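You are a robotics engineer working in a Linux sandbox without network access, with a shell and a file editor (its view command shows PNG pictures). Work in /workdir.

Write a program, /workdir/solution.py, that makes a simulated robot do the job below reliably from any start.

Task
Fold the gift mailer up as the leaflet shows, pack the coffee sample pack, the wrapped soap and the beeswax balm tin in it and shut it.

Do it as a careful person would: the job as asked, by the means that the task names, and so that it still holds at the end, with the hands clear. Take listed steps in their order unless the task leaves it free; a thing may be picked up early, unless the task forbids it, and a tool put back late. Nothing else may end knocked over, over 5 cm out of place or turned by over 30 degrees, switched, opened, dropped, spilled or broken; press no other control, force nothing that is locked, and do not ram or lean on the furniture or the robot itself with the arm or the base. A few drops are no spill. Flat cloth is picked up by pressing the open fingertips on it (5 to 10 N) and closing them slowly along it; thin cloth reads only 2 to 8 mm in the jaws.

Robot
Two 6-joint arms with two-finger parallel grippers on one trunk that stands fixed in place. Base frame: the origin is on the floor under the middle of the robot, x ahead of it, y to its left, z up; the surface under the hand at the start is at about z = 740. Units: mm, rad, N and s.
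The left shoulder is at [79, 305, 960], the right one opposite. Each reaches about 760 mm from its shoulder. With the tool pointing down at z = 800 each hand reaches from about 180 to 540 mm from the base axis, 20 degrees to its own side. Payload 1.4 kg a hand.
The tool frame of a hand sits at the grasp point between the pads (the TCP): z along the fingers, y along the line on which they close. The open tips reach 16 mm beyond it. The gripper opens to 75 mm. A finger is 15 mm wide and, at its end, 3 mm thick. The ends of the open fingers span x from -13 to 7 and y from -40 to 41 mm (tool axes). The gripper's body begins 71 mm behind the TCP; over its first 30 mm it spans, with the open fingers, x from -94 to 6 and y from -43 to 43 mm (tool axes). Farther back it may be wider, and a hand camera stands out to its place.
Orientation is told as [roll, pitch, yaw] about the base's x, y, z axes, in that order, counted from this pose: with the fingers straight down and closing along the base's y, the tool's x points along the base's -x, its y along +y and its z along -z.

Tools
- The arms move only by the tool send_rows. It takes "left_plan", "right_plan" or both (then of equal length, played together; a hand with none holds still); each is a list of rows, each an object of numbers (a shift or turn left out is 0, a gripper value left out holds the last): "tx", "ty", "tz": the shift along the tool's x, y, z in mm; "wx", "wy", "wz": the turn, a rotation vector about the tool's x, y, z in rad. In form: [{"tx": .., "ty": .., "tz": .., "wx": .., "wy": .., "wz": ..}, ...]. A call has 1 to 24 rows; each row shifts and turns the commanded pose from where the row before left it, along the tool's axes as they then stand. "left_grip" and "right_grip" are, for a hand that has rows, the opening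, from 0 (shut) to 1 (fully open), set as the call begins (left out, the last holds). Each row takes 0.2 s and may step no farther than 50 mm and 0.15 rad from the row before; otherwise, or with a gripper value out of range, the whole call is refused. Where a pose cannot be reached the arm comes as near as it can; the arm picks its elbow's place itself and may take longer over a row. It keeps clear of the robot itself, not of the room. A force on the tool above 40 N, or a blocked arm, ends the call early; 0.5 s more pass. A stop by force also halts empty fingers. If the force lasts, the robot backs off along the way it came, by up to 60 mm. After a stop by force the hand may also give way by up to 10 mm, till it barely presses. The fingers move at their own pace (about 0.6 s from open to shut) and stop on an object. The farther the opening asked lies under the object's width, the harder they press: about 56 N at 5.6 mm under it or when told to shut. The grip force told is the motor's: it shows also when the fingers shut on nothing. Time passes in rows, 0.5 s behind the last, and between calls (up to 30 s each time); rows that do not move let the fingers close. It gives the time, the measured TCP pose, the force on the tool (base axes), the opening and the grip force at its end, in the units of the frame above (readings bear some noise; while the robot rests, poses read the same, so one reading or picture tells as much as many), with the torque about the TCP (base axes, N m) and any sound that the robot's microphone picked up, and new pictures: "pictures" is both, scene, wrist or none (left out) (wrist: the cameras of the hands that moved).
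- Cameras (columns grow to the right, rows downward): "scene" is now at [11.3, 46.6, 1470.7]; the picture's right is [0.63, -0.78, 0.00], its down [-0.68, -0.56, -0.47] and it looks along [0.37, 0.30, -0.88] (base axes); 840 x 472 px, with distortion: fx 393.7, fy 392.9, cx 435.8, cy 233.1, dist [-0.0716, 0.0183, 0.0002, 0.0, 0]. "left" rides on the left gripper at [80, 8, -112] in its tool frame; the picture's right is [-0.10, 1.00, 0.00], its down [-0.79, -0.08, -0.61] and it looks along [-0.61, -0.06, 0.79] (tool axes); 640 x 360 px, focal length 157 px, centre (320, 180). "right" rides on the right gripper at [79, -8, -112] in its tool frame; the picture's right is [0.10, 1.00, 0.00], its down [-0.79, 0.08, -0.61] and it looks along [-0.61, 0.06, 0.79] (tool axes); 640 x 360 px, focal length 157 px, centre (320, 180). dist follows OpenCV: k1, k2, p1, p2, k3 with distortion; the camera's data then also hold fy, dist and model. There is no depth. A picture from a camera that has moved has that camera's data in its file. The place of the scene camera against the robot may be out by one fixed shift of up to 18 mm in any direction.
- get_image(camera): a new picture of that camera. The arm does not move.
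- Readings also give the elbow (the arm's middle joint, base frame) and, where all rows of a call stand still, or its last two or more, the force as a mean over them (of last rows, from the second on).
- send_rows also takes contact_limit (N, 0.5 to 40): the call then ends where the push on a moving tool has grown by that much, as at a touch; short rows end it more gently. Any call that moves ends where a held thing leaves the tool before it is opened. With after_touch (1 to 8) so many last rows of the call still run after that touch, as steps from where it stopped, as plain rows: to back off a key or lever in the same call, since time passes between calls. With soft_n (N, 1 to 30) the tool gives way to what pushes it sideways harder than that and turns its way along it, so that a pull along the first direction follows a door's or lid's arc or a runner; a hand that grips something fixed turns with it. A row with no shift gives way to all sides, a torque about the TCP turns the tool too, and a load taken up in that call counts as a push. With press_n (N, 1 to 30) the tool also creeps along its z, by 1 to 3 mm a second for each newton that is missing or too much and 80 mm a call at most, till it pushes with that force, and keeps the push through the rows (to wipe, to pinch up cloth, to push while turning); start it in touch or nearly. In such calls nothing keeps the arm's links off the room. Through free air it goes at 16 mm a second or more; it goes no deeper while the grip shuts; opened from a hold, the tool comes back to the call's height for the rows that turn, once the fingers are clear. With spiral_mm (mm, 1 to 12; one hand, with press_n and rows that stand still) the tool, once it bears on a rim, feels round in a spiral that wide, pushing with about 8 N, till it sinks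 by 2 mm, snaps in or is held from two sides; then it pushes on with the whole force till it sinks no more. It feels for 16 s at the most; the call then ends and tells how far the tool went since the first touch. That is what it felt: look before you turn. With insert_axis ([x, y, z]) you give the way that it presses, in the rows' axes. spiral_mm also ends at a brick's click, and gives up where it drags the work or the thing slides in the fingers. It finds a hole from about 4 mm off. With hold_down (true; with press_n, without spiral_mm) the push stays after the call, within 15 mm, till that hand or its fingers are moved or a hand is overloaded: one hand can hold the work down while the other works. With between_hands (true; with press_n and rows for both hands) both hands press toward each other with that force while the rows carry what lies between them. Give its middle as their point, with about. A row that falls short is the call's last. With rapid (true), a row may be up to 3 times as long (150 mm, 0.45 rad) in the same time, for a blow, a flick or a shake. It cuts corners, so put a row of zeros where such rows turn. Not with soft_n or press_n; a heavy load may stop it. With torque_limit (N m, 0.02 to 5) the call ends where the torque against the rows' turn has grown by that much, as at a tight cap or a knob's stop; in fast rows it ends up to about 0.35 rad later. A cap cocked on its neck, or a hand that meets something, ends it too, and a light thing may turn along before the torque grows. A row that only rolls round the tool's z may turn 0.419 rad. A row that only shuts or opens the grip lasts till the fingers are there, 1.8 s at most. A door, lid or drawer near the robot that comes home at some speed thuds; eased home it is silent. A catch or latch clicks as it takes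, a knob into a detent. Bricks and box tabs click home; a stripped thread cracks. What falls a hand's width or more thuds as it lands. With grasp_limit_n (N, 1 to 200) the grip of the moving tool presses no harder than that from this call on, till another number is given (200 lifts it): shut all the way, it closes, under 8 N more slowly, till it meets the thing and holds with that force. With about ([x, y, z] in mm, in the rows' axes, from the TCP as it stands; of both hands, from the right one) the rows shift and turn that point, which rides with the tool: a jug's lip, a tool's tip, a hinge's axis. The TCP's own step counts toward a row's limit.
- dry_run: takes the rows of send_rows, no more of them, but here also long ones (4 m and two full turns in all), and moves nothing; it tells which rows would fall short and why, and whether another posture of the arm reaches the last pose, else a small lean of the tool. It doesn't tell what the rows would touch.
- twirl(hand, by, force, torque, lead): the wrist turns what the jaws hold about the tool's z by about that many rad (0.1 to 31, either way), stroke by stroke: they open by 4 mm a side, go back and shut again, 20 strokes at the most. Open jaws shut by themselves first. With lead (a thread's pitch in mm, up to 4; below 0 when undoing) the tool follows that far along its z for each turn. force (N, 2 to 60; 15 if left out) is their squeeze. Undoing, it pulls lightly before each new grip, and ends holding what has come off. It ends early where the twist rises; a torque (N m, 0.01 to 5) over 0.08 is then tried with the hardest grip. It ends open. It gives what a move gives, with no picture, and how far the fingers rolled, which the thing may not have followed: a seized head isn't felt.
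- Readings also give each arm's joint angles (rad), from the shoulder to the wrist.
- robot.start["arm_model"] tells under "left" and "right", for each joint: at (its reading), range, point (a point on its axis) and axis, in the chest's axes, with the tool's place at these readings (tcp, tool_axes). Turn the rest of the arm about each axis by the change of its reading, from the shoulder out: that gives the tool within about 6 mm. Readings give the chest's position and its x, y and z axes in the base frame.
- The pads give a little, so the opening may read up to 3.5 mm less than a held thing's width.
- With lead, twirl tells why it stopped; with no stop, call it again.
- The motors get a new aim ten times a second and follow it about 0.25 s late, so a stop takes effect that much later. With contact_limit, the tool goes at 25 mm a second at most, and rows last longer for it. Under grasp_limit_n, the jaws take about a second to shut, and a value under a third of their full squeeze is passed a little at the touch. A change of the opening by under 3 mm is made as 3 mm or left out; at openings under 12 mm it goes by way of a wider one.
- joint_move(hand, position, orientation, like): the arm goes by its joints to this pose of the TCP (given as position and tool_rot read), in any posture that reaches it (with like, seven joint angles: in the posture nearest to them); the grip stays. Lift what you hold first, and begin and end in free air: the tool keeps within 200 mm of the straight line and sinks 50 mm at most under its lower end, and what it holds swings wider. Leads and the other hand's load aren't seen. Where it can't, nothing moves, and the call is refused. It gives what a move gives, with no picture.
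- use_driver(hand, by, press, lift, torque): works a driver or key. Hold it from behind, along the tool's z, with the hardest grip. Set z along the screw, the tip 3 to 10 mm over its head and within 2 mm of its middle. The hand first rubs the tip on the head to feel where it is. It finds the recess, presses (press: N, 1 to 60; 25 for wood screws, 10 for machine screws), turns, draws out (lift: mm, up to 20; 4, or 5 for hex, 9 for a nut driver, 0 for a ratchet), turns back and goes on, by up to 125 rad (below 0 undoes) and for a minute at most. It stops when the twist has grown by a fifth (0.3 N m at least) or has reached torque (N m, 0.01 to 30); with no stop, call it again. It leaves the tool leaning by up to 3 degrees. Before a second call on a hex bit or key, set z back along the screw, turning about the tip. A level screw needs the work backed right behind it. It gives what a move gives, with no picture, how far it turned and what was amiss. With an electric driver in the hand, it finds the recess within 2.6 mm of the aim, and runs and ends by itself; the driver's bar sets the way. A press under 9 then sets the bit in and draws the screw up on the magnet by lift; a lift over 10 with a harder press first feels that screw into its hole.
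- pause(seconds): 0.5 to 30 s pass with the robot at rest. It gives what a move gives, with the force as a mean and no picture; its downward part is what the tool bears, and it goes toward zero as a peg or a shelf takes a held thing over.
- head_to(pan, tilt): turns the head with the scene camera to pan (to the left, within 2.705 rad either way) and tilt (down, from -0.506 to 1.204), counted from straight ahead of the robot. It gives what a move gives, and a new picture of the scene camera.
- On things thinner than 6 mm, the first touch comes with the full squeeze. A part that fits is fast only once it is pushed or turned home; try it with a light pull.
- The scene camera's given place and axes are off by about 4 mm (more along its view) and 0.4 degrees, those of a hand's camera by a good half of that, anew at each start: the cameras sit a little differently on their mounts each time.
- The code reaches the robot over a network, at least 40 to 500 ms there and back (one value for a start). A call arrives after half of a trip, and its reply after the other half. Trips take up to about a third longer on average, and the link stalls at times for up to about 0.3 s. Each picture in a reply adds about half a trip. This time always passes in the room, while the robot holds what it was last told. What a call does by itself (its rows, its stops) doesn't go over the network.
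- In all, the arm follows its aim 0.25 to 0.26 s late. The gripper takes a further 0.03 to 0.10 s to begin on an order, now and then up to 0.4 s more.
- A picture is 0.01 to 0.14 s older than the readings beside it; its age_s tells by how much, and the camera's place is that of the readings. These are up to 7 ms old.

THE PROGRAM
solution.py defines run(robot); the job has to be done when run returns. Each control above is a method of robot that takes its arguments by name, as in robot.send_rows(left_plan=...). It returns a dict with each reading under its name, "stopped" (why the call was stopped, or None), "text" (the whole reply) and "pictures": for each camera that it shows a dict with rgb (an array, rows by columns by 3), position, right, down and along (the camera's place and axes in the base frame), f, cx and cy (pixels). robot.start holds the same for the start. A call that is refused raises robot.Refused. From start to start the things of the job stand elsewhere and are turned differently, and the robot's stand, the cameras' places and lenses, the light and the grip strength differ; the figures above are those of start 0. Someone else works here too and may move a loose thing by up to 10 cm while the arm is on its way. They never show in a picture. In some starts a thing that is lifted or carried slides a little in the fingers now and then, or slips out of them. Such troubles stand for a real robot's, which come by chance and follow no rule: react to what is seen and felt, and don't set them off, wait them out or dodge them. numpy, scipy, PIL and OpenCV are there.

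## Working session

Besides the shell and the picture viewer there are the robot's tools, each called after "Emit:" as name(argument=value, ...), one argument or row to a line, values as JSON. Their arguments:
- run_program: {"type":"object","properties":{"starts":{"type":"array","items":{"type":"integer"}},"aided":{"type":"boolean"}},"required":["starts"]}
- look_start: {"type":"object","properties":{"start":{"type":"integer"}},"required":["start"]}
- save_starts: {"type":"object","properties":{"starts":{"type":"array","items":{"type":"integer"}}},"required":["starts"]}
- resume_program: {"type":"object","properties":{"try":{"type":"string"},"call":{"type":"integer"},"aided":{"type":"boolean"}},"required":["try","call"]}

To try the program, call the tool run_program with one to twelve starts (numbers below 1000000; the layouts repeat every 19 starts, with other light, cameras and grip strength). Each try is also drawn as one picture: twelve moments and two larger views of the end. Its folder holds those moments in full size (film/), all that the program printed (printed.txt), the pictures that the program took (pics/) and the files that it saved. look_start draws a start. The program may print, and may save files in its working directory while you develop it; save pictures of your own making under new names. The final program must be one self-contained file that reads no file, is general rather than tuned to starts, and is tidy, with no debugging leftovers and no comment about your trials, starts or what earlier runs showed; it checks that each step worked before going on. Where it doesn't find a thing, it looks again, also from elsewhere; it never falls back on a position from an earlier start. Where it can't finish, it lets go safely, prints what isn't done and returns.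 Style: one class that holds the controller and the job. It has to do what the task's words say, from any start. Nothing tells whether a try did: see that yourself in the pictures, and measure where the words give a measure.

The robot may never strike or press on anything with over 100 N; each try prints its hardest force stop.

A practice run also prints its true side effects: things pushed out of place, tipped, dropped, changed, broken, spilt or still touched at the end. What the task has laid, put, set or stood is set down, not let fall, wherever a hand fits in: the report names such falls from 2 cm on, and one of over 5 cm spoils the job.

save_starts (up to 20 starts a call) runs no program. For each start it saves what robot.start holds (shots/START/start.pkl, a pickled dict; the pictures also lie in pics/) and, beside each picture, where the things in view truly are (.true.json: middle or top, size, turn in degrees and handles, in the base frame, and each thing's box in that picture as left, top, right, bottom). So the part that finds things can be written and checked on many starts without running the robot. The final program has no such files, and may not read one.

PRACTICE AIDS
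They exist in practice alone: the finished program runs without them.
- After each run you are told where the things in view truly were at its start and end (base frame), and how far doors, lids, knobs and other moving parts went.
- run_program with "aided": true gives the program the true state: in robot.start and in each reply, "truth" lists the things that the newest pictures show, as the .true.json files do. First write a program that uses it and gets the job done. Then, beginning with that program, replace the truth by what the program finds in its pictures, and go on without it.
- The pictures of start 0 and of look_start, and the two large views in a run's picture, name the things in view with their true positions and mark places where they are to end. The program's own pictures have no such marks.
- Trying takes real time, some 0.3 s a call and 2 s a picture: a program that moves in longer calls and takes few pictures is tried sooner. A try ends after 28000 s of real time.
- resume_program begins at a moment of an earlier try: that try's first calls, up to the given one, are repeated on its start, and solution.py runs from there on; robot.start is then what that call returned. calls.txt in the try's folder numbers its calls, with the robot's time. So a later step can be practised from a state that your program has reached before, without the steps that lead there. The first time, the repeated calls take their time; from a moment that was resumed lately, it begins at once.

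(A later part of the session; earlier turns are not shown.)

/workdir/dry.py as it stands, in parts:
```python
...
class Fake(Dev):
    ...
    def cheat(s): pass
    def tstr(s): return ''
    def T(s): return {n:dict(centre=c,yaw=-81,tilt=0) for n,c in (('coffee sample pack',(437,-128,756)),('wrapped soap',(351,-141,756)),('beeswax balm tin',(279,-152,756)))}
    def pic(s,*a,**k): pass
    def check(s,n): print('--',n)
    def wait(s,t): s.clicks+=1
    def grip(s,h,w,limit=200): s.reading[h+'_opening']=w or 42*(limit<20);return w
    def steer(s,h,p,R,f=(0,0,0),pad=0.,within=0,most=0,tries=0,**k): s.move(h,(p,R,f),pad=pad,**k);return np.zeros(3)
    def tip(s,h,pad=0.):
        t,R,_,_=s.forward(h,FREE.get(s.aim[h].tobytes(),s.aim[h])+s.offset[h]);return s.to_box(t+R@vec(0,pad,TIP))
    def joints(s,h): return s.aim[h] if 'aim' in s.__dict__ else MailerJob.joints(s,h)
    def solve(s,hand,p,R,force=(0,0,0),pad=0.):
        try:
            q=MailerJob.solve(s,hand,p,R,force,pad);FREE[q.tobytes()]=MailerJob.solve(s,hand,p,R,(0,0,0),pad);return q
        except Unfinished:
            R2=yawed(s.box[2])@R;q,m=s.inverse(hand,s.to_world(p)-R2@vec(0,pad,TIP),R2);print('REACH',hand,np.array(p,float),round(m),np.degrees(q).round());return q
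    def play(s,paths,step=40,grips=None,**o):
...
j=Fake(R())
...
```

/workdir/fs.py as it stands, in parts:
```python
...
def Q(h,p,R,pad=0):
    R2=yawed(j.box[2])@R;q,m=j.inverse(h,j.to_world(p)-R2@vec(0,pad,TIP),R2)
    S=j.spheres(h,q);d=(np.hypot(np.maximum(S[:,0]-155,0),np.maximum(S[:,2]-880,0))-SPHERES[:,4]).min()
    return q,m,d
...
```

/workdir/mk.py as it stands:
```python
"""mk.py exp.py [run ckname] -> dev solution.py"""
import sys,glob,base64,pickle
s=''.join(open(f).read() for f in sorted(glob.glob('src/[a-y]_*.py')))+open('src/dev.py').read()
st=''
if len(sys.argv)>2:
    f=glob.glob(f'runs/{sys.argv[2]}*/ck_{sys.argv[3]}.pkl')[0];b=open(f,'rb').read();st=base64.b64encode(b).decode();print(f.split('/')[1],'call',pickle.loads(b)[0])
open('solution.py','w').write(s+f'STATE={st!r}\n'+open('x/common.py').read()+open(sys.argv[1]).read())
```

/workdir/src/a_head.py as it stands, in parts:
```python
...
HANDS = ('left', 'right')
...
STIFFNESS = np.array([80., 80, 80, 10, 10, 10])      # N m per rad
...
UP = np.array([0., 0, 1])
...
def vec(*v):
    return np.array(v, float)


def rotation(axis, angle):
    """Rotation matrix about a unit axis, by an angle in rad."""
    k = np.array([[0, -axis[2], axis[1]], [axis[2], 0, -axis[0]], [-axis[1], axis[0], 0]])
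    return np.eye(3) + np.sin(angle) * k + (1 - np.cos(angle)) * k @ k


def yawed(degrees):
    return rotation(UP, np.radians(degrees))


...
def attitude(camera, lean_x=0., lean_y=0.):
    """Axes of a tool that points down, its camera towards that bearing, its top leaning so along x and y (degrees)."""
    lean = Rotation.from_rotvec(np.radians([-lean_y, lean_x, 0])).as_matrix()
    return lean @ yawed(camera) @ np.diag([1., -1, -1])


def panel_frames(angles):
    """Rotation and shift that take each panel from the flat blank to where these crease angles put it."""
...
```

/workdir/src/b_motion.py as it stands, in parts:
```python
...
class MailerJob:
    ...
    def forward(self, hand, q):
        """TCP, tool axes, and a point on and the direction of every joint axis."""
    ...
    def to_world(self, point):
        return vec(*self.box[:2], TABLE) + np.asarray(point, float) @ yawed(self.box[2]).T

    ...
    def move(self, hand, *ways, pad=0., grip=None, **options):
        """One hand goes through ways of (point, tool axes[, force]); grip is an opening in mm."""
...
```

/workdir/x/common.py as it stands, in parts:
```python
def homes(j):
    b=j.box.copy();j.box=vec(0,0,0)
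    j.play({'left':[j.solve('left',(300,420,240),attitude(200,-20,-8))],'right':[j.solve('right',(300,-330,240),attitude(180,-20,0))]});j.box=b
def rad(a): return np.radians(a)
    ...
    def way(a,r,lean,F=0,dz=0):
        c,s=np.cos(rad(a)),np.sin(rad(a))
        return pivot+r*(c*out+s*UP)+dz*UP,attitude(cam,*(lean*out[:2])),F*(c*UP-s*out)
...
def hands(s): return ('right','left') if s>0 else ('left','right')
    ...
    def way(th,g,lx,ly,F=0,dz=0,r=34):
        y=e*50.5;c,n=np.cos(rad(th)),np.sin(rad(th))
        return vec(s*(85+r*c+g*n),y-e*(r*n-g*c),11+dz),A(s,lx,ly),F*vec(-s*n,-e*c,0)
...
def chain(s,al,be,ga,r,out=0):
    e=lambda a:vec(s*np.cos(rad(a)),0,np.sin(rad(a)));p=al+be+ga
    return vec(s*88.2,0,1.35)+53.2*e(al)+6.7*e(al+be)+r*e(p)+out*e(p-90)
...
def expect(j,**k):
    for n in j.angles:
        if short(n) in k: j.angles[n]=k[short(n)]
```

View /workdir/v/a.png

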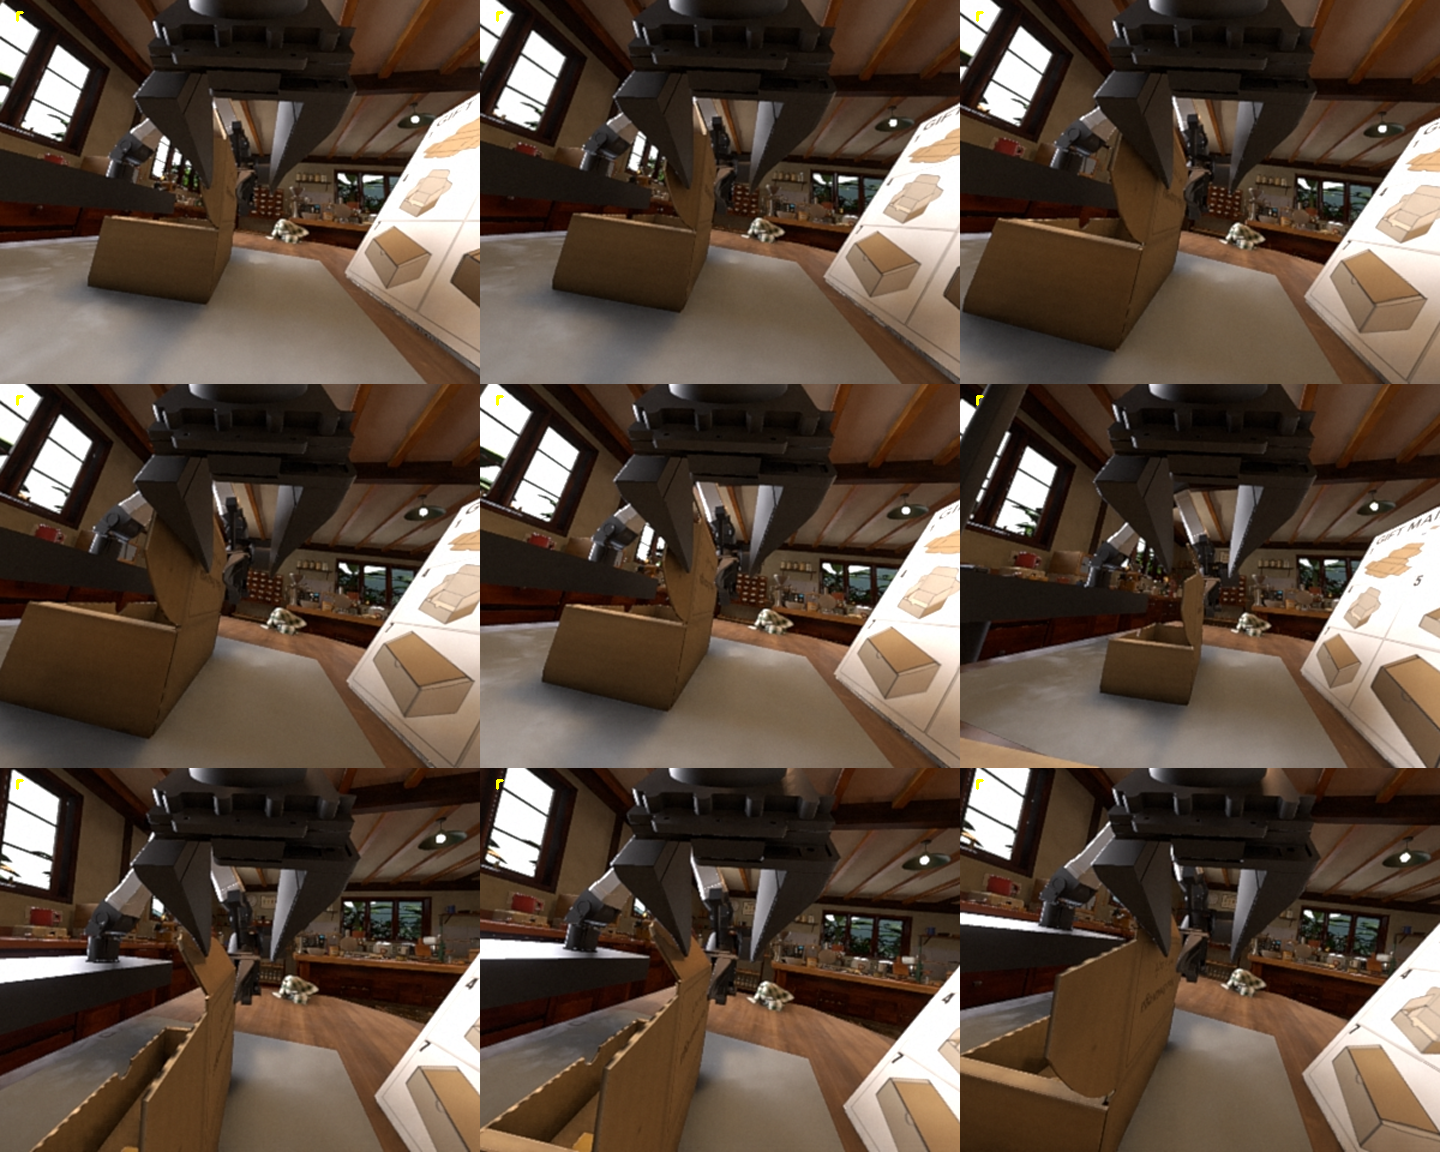

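View /workdir/runs/069_start17/film.png

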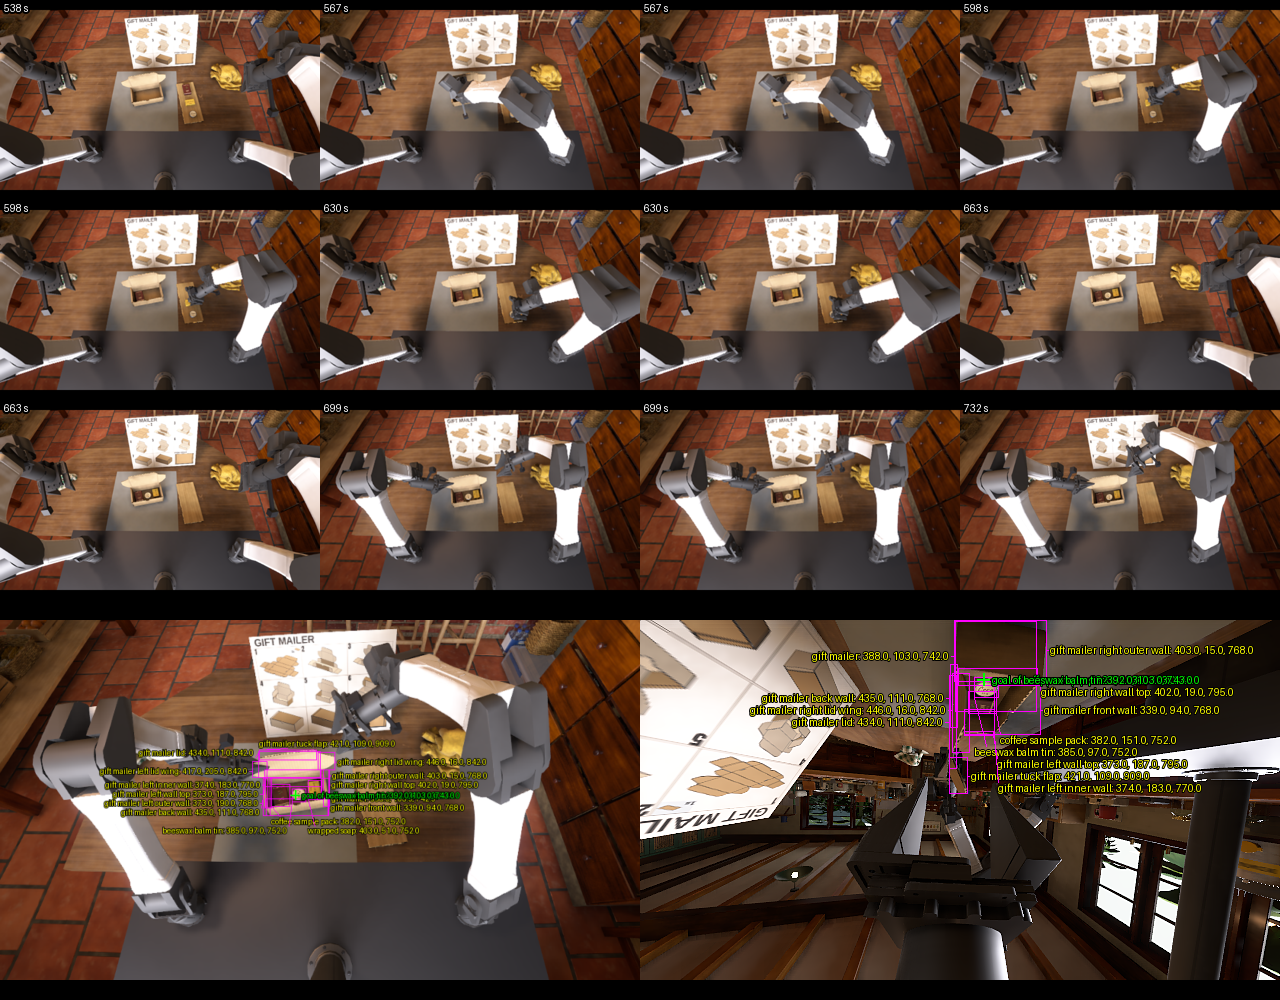

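```bash
cd /workdir && python -c "
import pickle,glob
L=pickle.load(open(glob.glob('runs/069*/log.pkl')[0],'rb'))
for t in L[-1][1]['truth']:
    if any(k in t['name'] for k in('lid','tuck','front wall')) or t['name']=='gift mailer': print(t)
"; python -c "
import cv2
im=cv2.imread('/workdir/start0/pics/000_right.png');print(im.shape)"; ls /workdir/v | head -50
```

```text
{'name': 'gift mailer', 'centre': [388.0, 103.0, 742.0], 'size': [176.0, 98.0, 3.0], 'yaw': -80.0, 'tilt': 0, 'foot_top_z': [740.0, 743.0]}
{'name': 'gift mailer left lid wing', 'centre': [417.0, 205.0, 842.0], 'handles': [[413.0, 222.0, 852.0]], 'moves': 'turns', 'axis': [-0.03, 0.0, 1.0], 'pivot': [421.0, 187.0, 840.0], 'now': 1.8, 'shut_open': [90.0, 0.0]}
{'name': 'gift mailer lid', 'centre': [434.0, 111.0, 842.0], 'moves': 'turns', 'axis': [0.17, -0.99, 0.0], 'pivot': [435.0, 111.0, 795.0], 'now': 0.8, 'shut_open': [90.0, 0.0]}
{'name': 'gift mailer tuck flap', 'centre': [421.0, 109.0, 909.0], 'handles': [[414.0, 107.0, 922.0]], 'moves': 'turns', 'axis': [0.17, -0.99, 0.0], 'pivot': [432.0, 110.0, 889.0], 'now': 27.3, 'shut_open': [90.0, 0.0]}
{'name': 'gift mailer right lid wing', 'centre': [446.0, 16.0, 842.0], 'handles': [[445.0, -1.0, 852.0]], 'moves': 'turns', 'axis': [0.03, 0.0, -1.0], 'pivot': [447.0, 35.0, 840.0], 'now': 12.4, 'shut_open': [90.0, 0.0]}
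{'name': 'gift mailer front wall', 'centre': [339.0, 94.0, 768.0], 'moves': 'turns', 'axis': [-0.17, 0.99, 0.0], 'pivot': [339.0, 94.0, 742.0], 'now': 89.5, 'shut_open': [90.0, 0.0]}
(360, 640, 3)
a.png
avg0.png
b.png
leaf.png
m0.png
m12.png
m6.png
```

View /workdir/v/leaf.png

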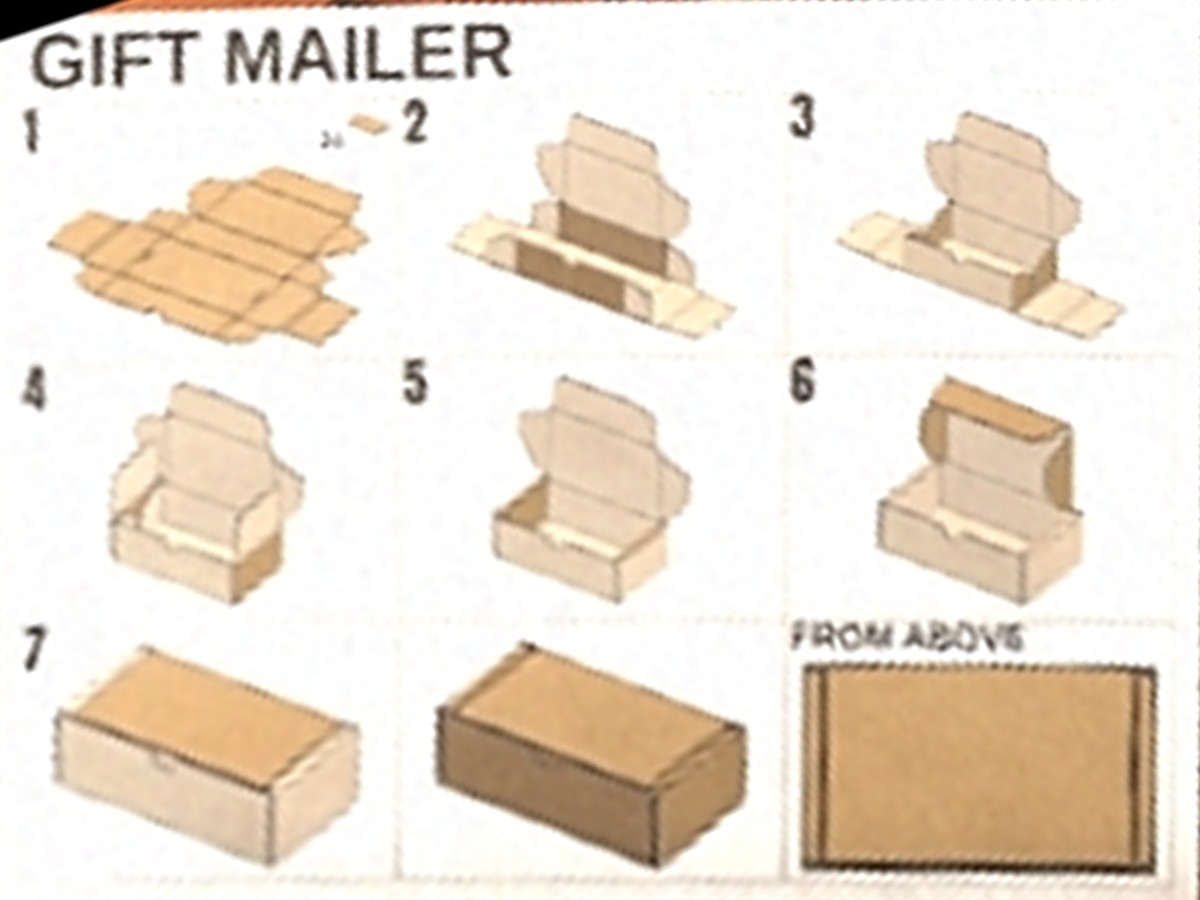

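```bash
cd /workdir && cat off.py fs.py | head -60
```

```text
"""offline MailerJob"""
import glob,pickle
_s=''.join(open(f).read() for f in sorted(glob.glob('/workdir/src/[a-y]_*.py')))
exec(_s)
np.set_printoptions(precision=1,suppress=True,linewidth=200)
class FakeRobot:
    def __init__(s,n=17): s.start=pickle.load(open(f'/workdir/shots/{n}/start.pkl','rb'))
def job(n=17): return MailerJob(FakeRobot(n))
from off import *
exec(open('x/common.py').read())
j=job()
def Q(h,p,R,pad=0):
    R2=yawed(j.box[2])@R;q,m=j.inverse(h,j.to_world(p)-R2@vec(0,pad,TIP),R2)
    S=j.spheres(h,q);d=(np.hypot(np.maximum(S[:,0]-155,0),np.maximum(S[:,2]-880,0))-SPHERES[:,4]).min()
    return q,m,d
def score(ways,hold=None):
    qs=[(w[0],)+Q(*w) for w in ways];m=min(q[2] for q in qs)-5;d=min(q[3] for q in qs)-8;g=99
    if hold:
        H=[Q(hold[0],vec(*hold[1])+[0,0,z],hold[2]) for z in(0,70)];m=min(m,min(h[1] for h in H)-4);d=min(d,min(h[2] for h in H)-8)
        if m>0 and d>0: g=min(j.arm_gap(*((q[1],H[0][0]) if q[0]=='left' else (H[0][0],q[1]))) for q in qs)
    return 'r' if m<0 else 'p' if d<0 else 'g' if g<8 else '#'
def fmap(f,yaws,xs=range(300,441,20),ys=range(330,89,-30)):
    print('     '+' '.join(f'{a:<{len(xs)}}' for a in yaws),' x',xs[0],xs[-1])
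    for y in ys:
        row=[]
        for a in yaws:
            s=''
            for x in xs: j.box=vec(x,y,a);s+=score(*f())
            row.append(s)
        print(f'{y:4}',*row)
```

```bash
cd /workdir && cat > x/close.py <<'EOF'
def spring(j,h,P):
    _,_,pts,ax=j.forward(h,j.joints(h));L=np.cross(ax,j.to_world(P)-pts)@yawed(j.box[2])
    return np.linalg.inv(L.T@(L/STIFFNESS[:,None])/1000)
def fold(j,h,way,angles,axis,hold=None,pad=0,most=3.5,extra=None,share=1,cam=None,**k):
    o=[x for x in HANDS if x!=h][0];extra=np.zeros(3) if extra is None else extra;last=angles[0]
    for a in angles:
        P,R,F=way(a);extra=rotation(axis,rad(a-last))@extra;last=a
        p={h:[j.solve(h,P,R,F+extra,pad=pad)]}
        if hold: p[o]=[j.solve(o,hold[0],hold[1],hold[2]-share*(F+extra)*(1,1,0))]
        for _ in range(3):
            if j.play(p,step=12,**k): break
        e=P-j.tip(h,pad);j.pic(cam or h);print(a,'err',e,'F',F+extra,'hold',j.tip(o)-hold[0] if hold else '',' '.join(t for t in j.tstr().split() if t[0] not in'rl' or t[:2] in('l=',) or t[:3] in('rlw','llw')))
        extra=extra+.8*spring(j,h,P)@e;extra*=min(1,most/np.linalg.norm(extra))
    return extra
def tuck_way(s,t,lid=0,r=30,x=40,back=0,lean=48,bw=90):
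    Ra,sh=panel_frames({'back wall':bw,'lid':lid,'tuck flap':t})['tuck flap']
    R=rotation(vec(1,0,0),rad(bw+lid+t-90))@attitude(0,-s*lean,0)
    return Ra@vec(-s*x,196.8+r,1.35)+sh-R[:,2]*back,R
def take_tuck(j,s,N=6):
    h,o=hands(s);t=j.angles['tuck flap'];l=j.angles['lid']+j.angles['back wall']-90
    j.move(o,tuck_way(s,t,l,back=90),grip=50,step=30);j.steer(o,*tuck_way(s,t,l,r=24),step=20)
    j.grip(o,0);j.wait(.5);P,R=tuck_way(s,t,0,r=24)
    j.steer(o,P,R,vec(0,0,-N),step=8,within=3);j.pic(o);print(j.tstr(),j.reading[o+'_opening']);j.cheat()
    return P,R,vec(0,0,-N)
def drop_tuck(j,s,hold):
    h,o=hands(s);P,R,_=hold
    j.move(o,(P,R));j.grip(o,40);j.move(o,(P-R[:,2]*90,R))
def wing(j,s,hold,top=150,z=102,r=32,lean=66):
    h,o=hands(s)
    def W(w,g=4,F=None,r=r):
        c,n=np.cos(rad(w)),np.sin(rad(w));F=1.5+w/90 if F is None else F
        return vec(s*(77.5+r*c+g*n),48-r*n+g*c,z),yawed(-s*np.clip(w-110,0,40)/2)@attitude(0,s*lean,0),F*vec(-s*n,-c,0)
    P,R,_=W(0,20)
    j.move(h,(P-R[:,2]*90,R),(P,R),grip=0,step=30);j.steer(h,W(0,14)[0],R)
    fold(j,h,W,[8,20,35,50,65,80,95,110,125,138,top,top],vec(0,0,-s),hold);j.wait(4)
    j.move(h,W(125,F=1.5),W(100,F=.3),W(85,8,0),W(85,20,0),step=15)
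    j.move(hands(s)[1],hold);j.move(h,(W(85,20)[0]-R[:,2]*80,R),step=30);j.pic(h);print(j.tstr())
EOF
cat x/sides.py x/pack.py x/close.py > x/g.py; cat >> x/g.py <<'EOF'
def main(j):
    j.cheat();hold=take_tuck(j,1);wing(j,1,hold);expect(j,rlw=88);drop_tuck(j,1,hold);homes(j);j.pic();j.cheat();j.check('wingR')
    hold=take_tuck(j,-1);wing(j,-1,hold);expect(j,llw=88);j.hold=hold;j.check('wings')
EOF
python mk.py x/g.py 068 packed && python dry.py
```

```text
068_start17 call 357
HIT ['left'] [array([-52.,  34., 181.])] (-1, 'tuck flap:finger', 0, np.float64(0.0))
HIT ['right', 'left'] [array([124.,  48., 108.]), array([-52.,  34., 181.])] (0, 'right lid wing:finger', 0, np.float64(0.7))
HIT ['right', 'left'] [array([124.,  41., 108.]), array([-52.,  34., 181.])] (0, 'right lid wing:finger', 0, np.float64(0.0))
HIT ['right', 'left'] [array([121.,  33., 108.]), array([-52.,  34., 181.])] (-1, 'right lid wing:finger', 0, np.float64(0.5))
-- wingR
HIT ['right'] [array([ 52.,  34., 181.])] (-1, 'tuck flap:finger', 0, np.float64(0.0))
HIT ['left', 'right'] [array([-124.,   48.,  109.]), array([ 52.,  34., 181.])] (-1, 'left lid wing:finger', 0, np.float64(0.5))
HIT ['left', 'right'] [array([-124.,   41.,  109.]), array([ 52.,  34., 181.])] (-1, 'left lid wing:finger', 0, np.float64(0.0))
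REACH left [-56.4  23.6 102. ] -11 [ -8.  33. 145. -34.  30. 129.]
REACH left [-51.8  28.5 102. ] -23 [ -5.  35. 151. -50.  35. 141.]
REACH left [-51.8  28.5 102. ] -23 [ -5.  35. 151. -50.  35. 141.]
-- wings
```

```bash
cd /workdir && cat > t6.py <<'EOF'
from fs import *
j.box=vec(399,110,-78)
for h,s in(('left',-1),('right',1)):
  for cam in (0,180):
    for lean in (45,55,66,80):
      for yw in(0,20):
        q,m,d=Q(h,vec(s*(107 if not yw else 52),52 if not yw else 28,102),yawed(-s*yw)@attitude(cam,s*lean,0));print(h,cam,lean,yw,np.degrees(q).round(),round(m),round(d))
print(np.degrees(j.chain['left']['limits']).round().T)
EOF
python t6.py
```

```text
left 0 45 0 [-14.  32. 114.  36.  45.  87.] 31 184
left 0 45 20 [ -1.  16. 143.  -7.  53. 131.] -13 141
left 0 55 0 [-16.  38. 113.  35.  35.  83.] 33 184
left 0 55 20 [ -3.  23. 148. -25.  44. 134.] -16 108
left 0 66 0 [-18.  45. 111.  37.  25.  76.] 23 185
left 0 66 20 [ -5.  35. 151. -51.  35. 141.] -23 73
left 0 80 0 [-18.  58. 102.  52.  12.  58.] 10 187
left 0 80 20 [ -6.  57. 149. -94.  28. 161.] -43 45
left 180 45 0 [ -3.  22. 112.  37.  46. -78.] 40 196
left 180 45 20 [  9.  11. 131.   5.  58. -39.] 44 166
left 180 55 0 [ -8.  25. 114.  36.  35. -83.] 33 193
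left 180 55 20 [  6.  10. 139. -11.  49. -37.] 36 165
left 180 66 0 [-12.  29. 114.  37.  24. -90.] 22 191
left 180 66 20 [  2.  14. 147. -33.  40. -32.] 28 127
left 180 80 0 [ -16.   40.  108.   52.   11. -111.] 7 190
left 180 80 20 [ -3.  29. 154. -73.  31. -17.] 15 71
right 0 45 0 [ 27.  50.  67.  49.  47. -69.] 39 257
right 0 45 20 [ 36.  38.  91.  16.  60. -36.] 58 210
right 0 55 0 [ 24.  49.  73.  41.  37. -70.] 35 260
right 0 55 20 [ 34.  35. 102.  -1.  52. -33.] 50 208
right 0 66 0 [ 21.  50.  79.  32.  26. -69.] 24 262
right 0 66 20 [ 31.  36. 112. -23.  45. -26.] 43 193
right 0 80 0 [ 18.  51.  87.   9.  12. -58.] 10 264
right 0 80 20 [ 29.  43. 119. -56.  38. -13.] 32 156
right 180 45 0 [ 20.  54.  74.  45.  46. 101.] 17 262
right 180 45 20 [ 30.  38. 107.   3.  56. 138.] -20 199
right 180 55 0 [ 18.  56.  76.  39.  35. 100.] 18 264
right 180 55 20 [ 29.  41. 113. -14.  49. 142.] -24 184
right 180 66 0 [ 17.  60.  78.  31.  24. 102.] 16 265
right 180 66 20 [ 27.  47. 117. -37.  42. 150.] -32 160
right 180 80 0 [ 16.  65.  83.   9.  11. 114.] 4 257
right 180 80 20 [ 27.  60. 117. -69.  36. 166.] -48 145
[[-148.  -88.    2.  -88.    2. -118.]
 [ 173.  118.  175.   88.  178.  118.]]
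```

```bash
cd /workdir && sed -i 's/@attitude(0,s\*lean,0),F\*vec(-s\*n,-c,0)/@attitude(90-90*s,s*lean,0),F*vec(-s*n,-c,0)/; s/rad(bw+lid+t-90))@attitude(0,-s\*lean,0)/rad(bw+lid+t-90))@attitude(90+90*s,-s*lean,0)/' x/close.py && cat x/sides.py x/pack.py x/close.py > x/g.py; cat >> x/g.py <<'EOF'
def main(j):
    j.cheat();hold=take_tuck(j,1);wing(j,1,hold);expect(j,rlw=88);drop_tuck(j,1,hold);homes(j);j.pic();j.cheat();j.check('wingR')
    hold=take_tuck(j,-1);wing(j,-1,hold);expect(j,llw=88);j.hold=hold;j.check('wings')
EOF
python mk.py x/g.py 068 packed && python dry.py
```

```text
068_start17 call 357
HIT ['left'] [array([-52.,  34., 181.])] (-1, 'tuck flap:finger', 0, np.float64(0.0))
HIT ['right', 'left'] [array([124.,  48., 108.]), array([-52.,  34., 181.])] (0, 'right lid wing:finger', 0, np.float64(0.7))
HIT ['right', 'left'] [array([124.,  41., 108.]), array([-52.,  34., 181.])] (0, 'right lid wing:finger', 0, np.float64(0.0))
HIT ['right', 'left'] [array([121.,  33., 108.]), array([-52.,  34., 181.])] (-1, 'right lid wing:finger', 0, np.float64(0.5))
-- wingR
HIT ['right'] [array([ 52.,  34., 181.])] (-1, 'tuck flap:finger', 0, np.float64(0.0))
REACH left [-191.7   68.   138.6] -2 [ -25.   37.   93.   77.   27. -120.]
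HIT ['left', 'right'] [array([-124.,   48.,  109.]), array([ 52.,  34., 181.])] (-1, 'left lid wing:finger', 0, np.float64(0.5))
HIT ['left', 'right'] [array([-124.,   41.,  109.]), array([ 52.,  34., 181.])] (-1, 'left lid wing:finger', 0, np.float64(0.0))
REACH left [-173.3   17.9  134.5] 0 [ -24.   27.  111.   68.   27. -118.]
-- wings
```

```bash
cd /workdir && sed -i 's/def wing(j,s,hold,top=150,z=102,r=32,lean=66)/def wing(j,s,hold,top=150,z=102,r=32,lean=60)/; s/j.move(h,(P-R\[:,2\]\*90,R),(P,R),grip=0,step=30)/j.move(h,(P-R[:,2]*70,R),(P,R),grip=0,step=30)/; s/(W(85,20)\[0\]-R\[:,2\]\*80,R)/(W(85,20)[0]-R[:,2]*60,R)/' x/close.py && cat x/sides.py x/pack.py x/close.py > x/g.py; cat >> x/g.py <<'EOF'
def main(j):
    j.cheat();hold=take_tuck(j,1);wing(j,1,hold);expect(j,rlw=88);drop_tuck(j,1,hold);homes(j);j.pic();j.cheat();j.check('wingR')
    hold=take_tuck(j,-1);wing(j,-1,hold);expect(j,llw=88);j.hold=hold;j.check('wings')
EOF
python mk.py x/g.py 068 packed && python dry.py | grep -v finger
```

```text
068_start17 call 357
-- wingR
-- wings
```

Emit:
resume_program(
  try="068_start17",
  call=357,
  aided=true,
)

```text
start 17: the program ran to its end; ended at 765 s after 88 calls; force stops 0; side effects: parcel box flap is still touched; picture: runs/070_start17/film.png
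truly, at the start (base frame, mm): gift mailer middle [367.0, 133.0, 741.0], turned -81.0 degrees; coffee sample pack middle [437.0, -128.0, 756.0], turned -81.0 degrees; gift mailer inside top [371.0, 134.0, 743.0], turned -81.0 degrees; wrapped soap middle [351.0, -141.0, 756.0], turned -81.0 degrees; beeswax balm tin middle [279.0, -152.0, 756.0], turned -81.0 degrees; goods board middle [363.0, -139.0, 744.0], turned -81.0 degrees; gift mailer front wall middle [293.0, 122.0, 741.0], turned to 0.0 degrees (shut 90.0, open 0.0); gift mailer right inner wall middle [393.0, -39.0, 741.0], turned to 0.0 degrees (shut 90.0, open 0.0); gift mailer right front ear middle [310.0, 17.0, 741.0], turned to -0.0 degrees (shut 90.0, open 0.0); gift mailer right wall top middle [389.0, -10.0, 741.0], turned to -0.0 degrees (shut 90.0, open 0.0); gift mailer left front ear middle [278.0, 227.0, 741.0], turned to -0.0 degrees (shut 90.0, open 0.0); gift mailer right outer wall middle [384.0, 19.0, 741.0], turned to -0.0 degrees (shut 90.0, open 0.0); gift mailer left outer wall middle [349.0, 247.0, 741.0], turned to -0.0 degrees (shut 90.0, open 0.0); gift mailer left wall top middle [345.0, 276.0, 741.0], turned to -0.0 degrees (shut 90.0, open 0.0); gift mailer back wall middle [442.0, 144.0, 741.0], turned to -0.0 degrees (shut 90.0, open 0.0); gift mailer right back ear middle [456.0, 39.0, 741.0], turned to 0.0 degrees (shut 90.0, open 0.0)
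truly, at the end (base frame, mm): gift mailer middle [396.0, 109.0, 742.0], turned -78.0 degrees; coffee sample pack middle [390.0, 159.0, 752.0], turned -74.0 degrees; gift mailer inside top [400.0, 110.0, 743.0], turned -78.0 degrees; wrapped soap middle [414.0, 60.0, 751.0], turned -167.0 degrees; beeswax balm tin middle [395.0, 106.0, 751.0], turned -162.0 degrees; gift mailer tuck flap middle [436.0, 118.0, 910.0], turned to 26.7 degrees (shut 90.0, open 0.0); gift mailer right lid wing middle [442.0, 40.0, 843.0], turned to 89.0 degrees (shut 90.0, open 0.0); gift mailer left lid wing middle [411.0, 191.0, 843.0], turned to 90.2 degrees (shut 90.0, open 0.0); gift mailer lid middle [445.0, 120.0, 842.0], turned to -0.6 degrees (shut 90.0, open 0.0); gift mailer left wall top middle [379.0, 193.0, 795.0], turned to 81.5 degrees (shut 90.0, open 0.0); gift mailer left outer wall middle [378.0, 196.0, 768.0], turned to 89.5 degrees (shut 90.0, open 0.0); gift mailer left inner wall middle [380.0, 189.0, 770.0], turned to 97.6 degrees (shut 90.0, open 0.0); gift mailer right wall top middle [414.0, 26.0, 795.0], turned to 84.1 degrees (shut 90.0, open 0.0); gift mailer right inner wall middle [413.0, 30.0, 770.0], turned to 95.1 degrees (shut 90.0, open 0.0); gift mailer right outer wall middle [415.0, 23.0, 768.0], turned to 89.5 degrees (shut 90.0, open 0.0); gift mailer back wall middle [444.0, 120.0, 768.0], turned to 89.9 degrees (shut 90.0, open 0.0)
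truly, parts that move: gift mailer front wall turns from 90 (shut) to 0 (open) degrees: 0 at the start, 0 to 89.5 on the way, 89.5 at the end; gift mailer right inner wall turns from 90 (shut) to 0 (open) degrees: 0 at the start, 0 to 95.1 on the way, 95.1 at the end; gift mailer right front ear turns from 90 (shut) to 0 (open) degrees: -0 at the start, -0 to -0 on the way, -0 at the end; gift mailer right wall top turns from 90 (shut) to 0 (open) degrees: -0 at the start, -0 to 84.1 on the way, 84.1 at the end; gift mailer left front ear turns from 90 (shut) to 0 (open) degrees: -0 at the start, -0 to -0 on the way, -0 at the end; gift mailer right outer wall turns from 90 (shut) to 0 (open) degrees: -0 at the start, -0 to 89.5 on the way, 89.5 at the end; gift mailer left outer wall turns from 90 (shut) to 0 (open) degrees: -0 at the start, -0 to 89.5 on the way, 89.5 at the end; gift mailer left wall top turns from 90 (shut) to 0 (open) degrees: -0 at the start, -0 to 81.5 on the way, 81.5 at the end
9 -1.7 -3.8] box 396,110,-79 fw=89 bw=90 tf=25 rlw=96
110 err [ 1.3 -1.5 -3.8] F [-2.7  0.9  0.1] hold [ 1.  -2.2 -4.1] box 396,109,-79 fw=89 bw=90 tf=25 rlw=113
125 err [-0.3 -1.1  3. ] F [-2.5  1.7 -0.4] hold [ 1.1 -2.8 -4. ] box 396,109,-79 fw=89 bw=90 tf=25 rlw=126
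138 err [ 0.5 -3.   1.5] F [-1.7  1.6  0.4] hold [ 0.6 -2.7 -4.3] box 396,109,-79 fw=90 bw=90 tf=25 rlw=143
150 err [ 0.2 -1.2 -1.4] F [-0.7  0.9  1.4] hold [-0.2 -1.5 -4.1] box 396,109,-79 fw=90 bw=90 tf=26 rlw=151
150 err [ 0.5 -1.2 -1.4] F [-0.7  0.9  1.3] hold [ 0.3 -1.6 -4.3] box 396,109,-79 fw=90 bw=90 tf=26 rlw=151
box 396,109,-79 tf=25 low=90 lwt=82 liw=98 rbe=89 rlw=89 row=90 rwt=84 riw=95
checkpoint wingR 405 box 396,110,-79 fw=90 bw=90 tf=25 low=90 lwt=82 liw=98
 steer [ 40.   38.6 170.9] err [ 0.8 -0.1 -0.9]
 steer [ 40.   38.8 170.9] err [-0.3 -0.4  1. ]
box 396,110,-79 fw=90 bw=90 tf=25 lwt=82 rbe=89 rlw=89 row=90 rwt=84 riw=95 2.2
 steer [-109.5   62.   102. ] err [0.1 0.  1. ]
8 err [-0.5  2.   2.2] F [ 0.2 -1.6  0. ] hold [ 2.4  2.1 -0.9] box 396,110,-78 bw=90 tf=25 llw=12 rlw=89
20 err [-0.3  0.1  2.1] F [ 0.1 -1.7  0.7] hold [ 2.1  1.5 -0.7] box 396,110,-78 bw=90 tf=25 llw=16 rlw=89
35 err [ 1.8 -3.3  0.3] F [ 0.  -2.1  1.5] hold [ 2.1  1.6 -0.9] box 396,110,-78 bw=90 tf=25 llw=23 rlw=89
50 err [ 0.1 -0.6  0.5] F [ 1.2 -2.3  1.5] hold [ 0.2  1.  -0.6] box 396,110,-78 fw=90 bw=90 tf=26 llw=48 rlw=89
65 err [-1.7  9.   2.7] F [ 1.8 -2.2  1.7] hold [-0.7  0.5 -0.4] box 396,109,-78 fw=90 bw=90 tf=26 llw=74 rlw=89
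80 err [-1.6  3.1 -0.3] F [ 1.6 -0.9  2.3] hold [-1.1  0.3 -0.3] box 396,110,-78 fw=90 bw=90 tf=26 llw=85 rlw=89
95 err [-2.2  1.2 -1.2] F [ 1.4 -0.2  2.3] hold [-1.1  0.3 -0.5] box 396,110,-78 fw=90 bw=90 tf=26 llw=101 rlw=89
110 err [-2.7  1.  -1.7] F [0.9 0.1 2.4] hold [-1.1  0.2 -1. ] box 396,110,-78 fw=90 bw=90 tf=26 llw=117 rlw=89
125 err [-1.   0.7  0.4] F [0.2 0.3 2.4] hold [ 0.   0.9 -1. ] box 396,110,-78 fw=90 bw=90 tf=26 llw=129 rlw=89
138 err [-0.3 -1.4 -0.3] F [0.1 0.5 2.3] hold [-0.5  0.7 -0.9] box 396,110,-78 fw=90 bw=90 tf=26 llw=143 rlw=89
150 err [ 0.2 -1.9 -0.5] F [-0.   0.6  2.3] hold [-0.   1.1 -1. ] box 396,110,-78 fw=90 bw=90 tf=27 llw=153 rlw=89
150 err [ 1.  -1.7 -0. ] F [-0.   0.5  2.2] hold [ 0.1  1.2 -1.1] box 396,110,-78 fw=90 bw=90 tf=27 llw=153 rlw=89
box 396,109,-78 bw=90 tf=27 llw=90 low=90 lwt=82 liw=98 rlw=89 row=90 rwt=84 riw=95
checkpoint wings 445 box 396,109,-78 bw=90 tf=27 llw=90 low=90 lwt=82 liw=98 rlw=89 row=90 rwt=84 riw=95
```

```bash
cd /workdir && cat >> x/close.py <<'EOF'
def on(panel,ang,x,y,g=0):
    Ra,sh=panel_frames(dict({'back wall':90},**ang))[panel];return Ra@vec(x,y,-g)+sh,Ra[:,2]
def duet(j,steps,most=3,extra=None,cam='right',**k):
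    """steps: list of {hand:(P,R,F)}"""
    extra=extra or {h:np.zeros(3) for h in HANDS}
    for st in steps:
        p={h:[j.solve(h,P,R,F+extra[h])] for h,(P,R,F) in st.items()}
        for _ in range(3):
            if j.play(p,step=12,**k): break
        j.pic(cam);out=[]
        for h,(P,R,F) in st.items():
            e=P-j.tip(h);out+=[h[0],e,F+extra[h]];extra[h]=extra[h]+.7*spring(j,h,P)@e;extra[h]*=min(1,most/max(1e-6,np.linalg.norm(extra[h])))
        print(*out,' '.join(t for t in j.tstr().split() if t[0] not in'rl' or t[:2] in('l=',) or t[:3] in('rlw','llw')))
    return extra
def bend_tuck(j):
    def W(t,l):
        P,R=tuck_way(-1,t,l,r=24);n=rotation(vec(1,0,0),rad(l))@UP;return {'right':(P,R,-4*n*(1-l/80))}
    duet(j,[W(45,0),W(65,0),W(85,0),W(100,0)],most=2);j.wait(2)
    duet(j,[W(75,5),W(58,20),W(55,35),W(52,50)],most=2)
def lid_tip(l,F=2.6,g=2,r=65):
    P,n=on('lid',{'lid':l},-35,101.9+r,g);return P,rotation(vec(1,0,0),rad(-12))@attitude(180,-40,0),F*(.5*n-.5*UP)
def tuck_tip(l,t,F,g=3,r=33):
    P,n=on('tuck flap',{'lid':l,'tuck flap':t},35,196.8+r,g);d=vec(0,49,54)-P;d[0]=0
    return P,rotation(vec(1,0,0),rad(40))@attitude(0,42,0),F*(.5*n+.5*d/np.linalg.norm(d))
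def shut(j):
    P,R,_=lid_tip(50,g=15);j.move('left',(P-R[:,2]*70,R),grip=0,step=30);j.steer('left',P,R);j.move('left',lid_tip(50,0),lid_tip(50,1.5),step=8)
    P,R=tuck_way(-1,52,50,r=24);j.move('right',(P,R));j.grip('right',26);j.move('right',(P-R[:,2]*55,R),step=20);expect(j,l=52,tf=55)
    x=duet(j,[{'left':lid_tip(52)},{'left':lid_tip(54)}],most=2)
    P,R,_=tuck_tip(54,55,0,g=25);j.move('right',(P+[50,-25,20],R),(P,R),grip=0,step=25);j.steer('right',*tuck_tip(54,55,0,g=10))
    j.check('ready')
    x=duet(j,[{'left':lid_tip(l,a),'right':tuck_tip(l,t,b)} for l,t,a,b in((54,62,2.4,.8),(54,75,2,1.8),(54,90,1.6,2.8),(54,102,1.4,3.3),(55,111,1.4,3.5),(60,111,1.4,3.5),(65,110,1.4,3.5),(68,108,1.5,3.2))],extra=x,most=2.5)
    P,R,_=tuck_tip(68,108,0);j.move('right',(P+[0,-12,3],R),(P+[40,-40,40],R),step=12);expect(j,l=68,tf=104)
    x=duet(j,[{'left':lid_tip(l,a)} for l,a in((70,3),(76,3.5),(83,3.5),(90,4))],extra=x,most=2.5)
    j.move('left',lid_tip(91,9),step=8);j.wait(8);j.pic('right');print(j.tstr())
    P,R,_=lid_tip(90);j.move('left',(P,R),(P+[0,0,20],R),(P+[-30,0,90],R),step=12);j.pic('right');print(j.tstr());homes(j);j.wait(10);j.pic();print(j.tstr())
EOF
cat x/sides.py x/pack.py x/close.py > x/g.py; cat >> x/g.py <<'EOF'
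def main(j):
    bend_tuck(j);expect(j,l=50,tf=52);j.check('bent');shut(j)
EOF
python mk.py x/g.py 070 wings && IGN="tuck flap,lid" python dry.py
```

```text
070_start17 call 445
REACH right [ 40.   25.4 145. ] -17 [  45.   58.  131. -105.   75.  -96.]
HIT ['right'] [array([ 56.,  14., 141.])] (-1, 'right lid wing:finger', 0, np.float64(0.8))
HIT ['right'] [array([ 52.,   7., 155.])] (-1, 'right lid wing:finger', 0, np.float64(0.1))
REACH right [ 40.  -29.4 132. ] -17 [  51.   51.  144. -105.   82.  -90.]
GUARD ['right'] [array([ 44.5, -30.5, 130.6])] arm 161 platform -3
REACH right [ 40.  -47.2 110.3] -37 [  53.   69.  137. -125.   83.  -98.]
GUARD ['right'] [array([ 44.6, -48. , 109.5])] arm 163 platform -14
-- bent
REACH right [ 40.  -47.2 110.3] -37 [  53.   69.  137. -125.   83.  -98.]
GUARD ['right'] [array([ 44.6, -48. , 109.5])] arm 58 platform -14
REACH right [ 80.9 -83.2 102.6] -52 [  51.   76.  146. -140.   81.  -98.]
GUARD ['right'] [array([ 85.1, -83.9, 102.8])] arm 58 platform -42
GUARD ['right'] [array([ 35. , -67.6, 124.2])] arm 56 platform -42
-- ready
```

```bash
cd /workdir && cat > t6.py <<'EOF'
from fs import *
exec(open('x/close.py').read())
for box in((396,110,-78),(420,150,-85)):
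 j.box=vec(*box)
 for h,s in(('left',1),('right',-1)):
  for cam in (0,180):
    for lean in (20,35,48,60,70):
      o=[]
      for t,l in((25,0),(75,0),(85,0),(100,0),(50,30),(30,50),(50,45)):
        P,_=tuck_way(s,t,l,r=24);R=rotation(vec(1,0,0),rad(l+t))@attitude(cam,-s*lean,0)
        q,m,d=Q(h,P,R);o.append(f'{m:4.0f}/{d:<4.0f}')
      print(h[0],cam,lean,*o)
EOF
python t6.py
```

```text
l 0 20    7/177     1/35    -30/-7    -60/-28   -36/-1    -55/-22   -79/-48 
l 0 35   12/180    -3/32    -28/0     -54/-10   -40/-8    -61/-30   -77/-48 
l 0 48   16/186    -2/41    -22/21    -44/17    -32/-10   -51/-35   -67/-45 
l 0 60   17/172     2/61    -14/50    -34/48    -23/8     -38/-21   -54/-17 
l 0 70   16/162     5/85     -8/78    -25/77    -16/33    -29/7     -42/12  
l 180 20   57/188    14/46    -16/-3    -50/-25    -8/7     -16/-18   -57/-48 
l 180 35   48/185     2/36    -27/-7    -56/-32   -29/1     -43/-20   -69/-48 
l 180 48   42/183    -6/30    -33/-8    -57/-28   -43/-5    -62/-26   -77/-48 
l 180 60   37/183    -9/28    -31/-3    -53/-14   -45/-10   -66/-32   -77/-48 
l 180 70   25/177    -9/32    -26/10    -46/5     -40/-14   -60/-37   -70/-47 
r 0 20   51/199    32/61     11/23    -15/15     14/9       8/-15   -21/-43 
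r 0 35   57/204    23/65      5/34    -18/28      6/8      -2/-19   -26/-30 
r 0 48   55/209    19/74      3/51    -17/48      1/20     -8/-10   -28/-12 
r 0 60   41/212    17/91      3/74    -14/73     -1/37    -10/10    -26/11  
r 0 70   30/216    16/110     5/98     -9/98     -0/58    -10/32    -22/35  
r 180 20    4/215    20/77      5/50    -20/47      5/21     -4/-11   -29/-13 
r 180 35    7/220    21/97      5/79    -16/78      3/43     -7/15    -27/16  
r 180 48    8/225    22/123     8/112   -10/112     4/71     -5/45    -21/49  
r 180 60    6/230    22/151    12/139    -2/139     7/96     -1/68    -14/71  
r 180 70    2/235    22/169    17/158     5/159    11/115     3/88     -7/91  
l 0 20   22/214     6/49    -22/13    -52/5     -30/0     -53/-23   -74/-48 
l 0 35   28/219     9/62    -15/36    -43/33    -21/5     -39/-25   -63/-34 
l 0 48   34/220    14/84     -7/67    -33/65    -10/27    -24/-3    -50/-1  
l 0 60   26/222    21/113     1/100   -26/100    -0/58    -11/30    -39/33  
l 0 70   16/225    11/142     8/131   -21/132    10/89      2/62    -32/64  
l 180 20   48/216    10/48    -21/5     -52/-9    -22/5     -39/-17   -68/-48 
l 180 35   42/216     4/44    -25/5     -54/-7    -33/1     -56/-21   -76/-48 
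l 180 48   36/216     4/47    -23/14    -50/6     -32/-2    -54/-25   -73/-48 
l 180 60   28/216     7/58    -16/32    -44/28    -23/3     -42/-26   -65/-39 
l 180 70   17/214    14/76     -9/54    -38/52    -12/18    -27/-13   -56/-15 
r 0 20   42/220    42/73     22/37     -5/31     27/17     22/-11    -7/-28 
r 0 35   63/221    31/74     14/45     -8/41     16/17     10/-14   -13/-18 
r 0 48   62/223    25/81     10/60     -8/57      9/27      3/-2    -15/-3  
r 0 60   50/225    21/95      9/80     -6/78      6/42     -2/16    -16/18  
r 0 70   40/226    18/112     9/101    -3/101     4/61     -3/36    -14/39  
r 180 20   -5/228    16/85     13/59    -12/56     15/29      9/-1    -18/-4  
r 180 35   -2/231    19/101    11/85     -9/83     10/48      2/21    -17/22  
r 180 48   -2/235    20/125    12/114    -4/114     9/74      1/48    -14/52  
r 180 60   -5/232    20/153    15/147     2/147    10/103     2/74     -9/78  
r 180 70  -10/225    19/174    19/164     9/164    12/119     5/91     -3/95  
```

```bash
cd /workdir && python - <<'EOF'
s=open('x/close.py').read()
s=s[:s.index('def bend_tuck')]+'''def bend_tuck(j):
    def W(t,l):
        P,R=tuck_way(-1,t,l,r=24);return {'right':(P,R,-4*UP)}
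    duet(j,[W(45,0),W(62,0),W(78,0),W(78,0)],most=2);j.wait(3)
    P,R=tuck_way(-1,45,0,r=24);j.move('right',(P,R,-2*UP),(P,R));j.grip('right',30);j.move('right',(P-R[:,2]*60,R),step=20);j.pic('right');print(j.tstr());j.cheat()
def lid_tip(l,F=2.6,g=2,r=65):
    P,n=on('lid',{'lid':l},-35,101.9+r,g);return P,rotation(vec(1,0,0),rad(-8))@attitude(180,-40,0),F*(.7*n-.3*UP)
def tuck_tip(l,t,N,T=0,g=3,r=34):
    P,n=on('tuck flap',{'lid':l,'tuck flap':t},35,196.8+r,g)
    return P,rotation(vec(1,0,0),rad(np.clip((l+t-60)*.4,0,42)))@attitude(0,42,0),N*n+T*np.cross(n,vec(1,0,0))
def shut(j):
    P,R,_=tuck_tip(0,42,0,g=14);j.move('right',(P+[30,0,30],R),(P,R),grip=0,step=25);j.steer('right',P,R)
    x=duet(j,[{'right':tuck_tip(*a)} for a in((0,44,.6,-.4),(5,52,1.8,-1.3),(12,62,2.7,-1.5),(20,70,3.1,-1.1),(28,76,3.3,-.7))],most=2.5);expect(j,l=28,tf=76)
    P,R,_=lid_tip(28,g=14);j.move('left',(P-R[:,2]*70+[0,15,0],R),grip=0,step=30);j.steer('left',P,R);j.move('left',lid_tip(28,0),step=8)
    j.x=x;j.check('ready');shut2(j)
def shut2(j):
    x=duet(j,[{'left':lid_tip(l,a),'right':tuck_tip(l,t,b,c)} for l,t,a,b,c in((30,79,.8,3.3,-1.2),(38,88,1.2,3.5,-.8),(46,98,1.5,3.7,-.3),(53,108,1.6,3.8,.2),(56,111,1.6,3.8,.3),(61,111,1.6,3.8,.3),(65,110,1.6,3.7,.3),(68,108,1.8,3.5,.3))],extra=j.x,most=2.5)
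    P,R,_=tuck_tip(68,108,0);j.move('left',lid_tip(68,2.8));j.move('right',(P+[0,-12,3],R),(P+[40,-40,40],R),step=12);expect(j,l=68,tf=104)
    x=duet(j,[{'left':lid_tip(l,a)} for l,a in((70,3),(76,3.5),(83,3.5),(90,4))],extra=x,most=2.5)
    j.move('left',lid_tip(91,9),step=8);j.wait(8);j.pic('right');print(j.tstr())
    P,R,_=lid_tip(90);j.move('left',(P,R),(P+[0,0,20],R),(P+[-30,0,90],R),step=12);j.pic('right');print(j.tstr());homes(j);j.wait(10);j.pic();print(j.tstr())
'''
open('x/close.py','w').write(s)
EOF
cat x/sides.py x/pack.py x/close.py > x/g.py; cat >> x/g.py <<'EOF'
def main(j):
    bend_tuck(j);expect(j,tf=42);j.check('bent');shut(j)
EOF
python mk.py x/g.py 070 wings && IGN="tuck flap,lid" python dry.py; python -c "
import numpy as np
print(np.cross([0,0,-1],[1,0,0]))"
```

```text
070_start17 call 445
-- bent
-- ready
[ 0 -1  0]
```

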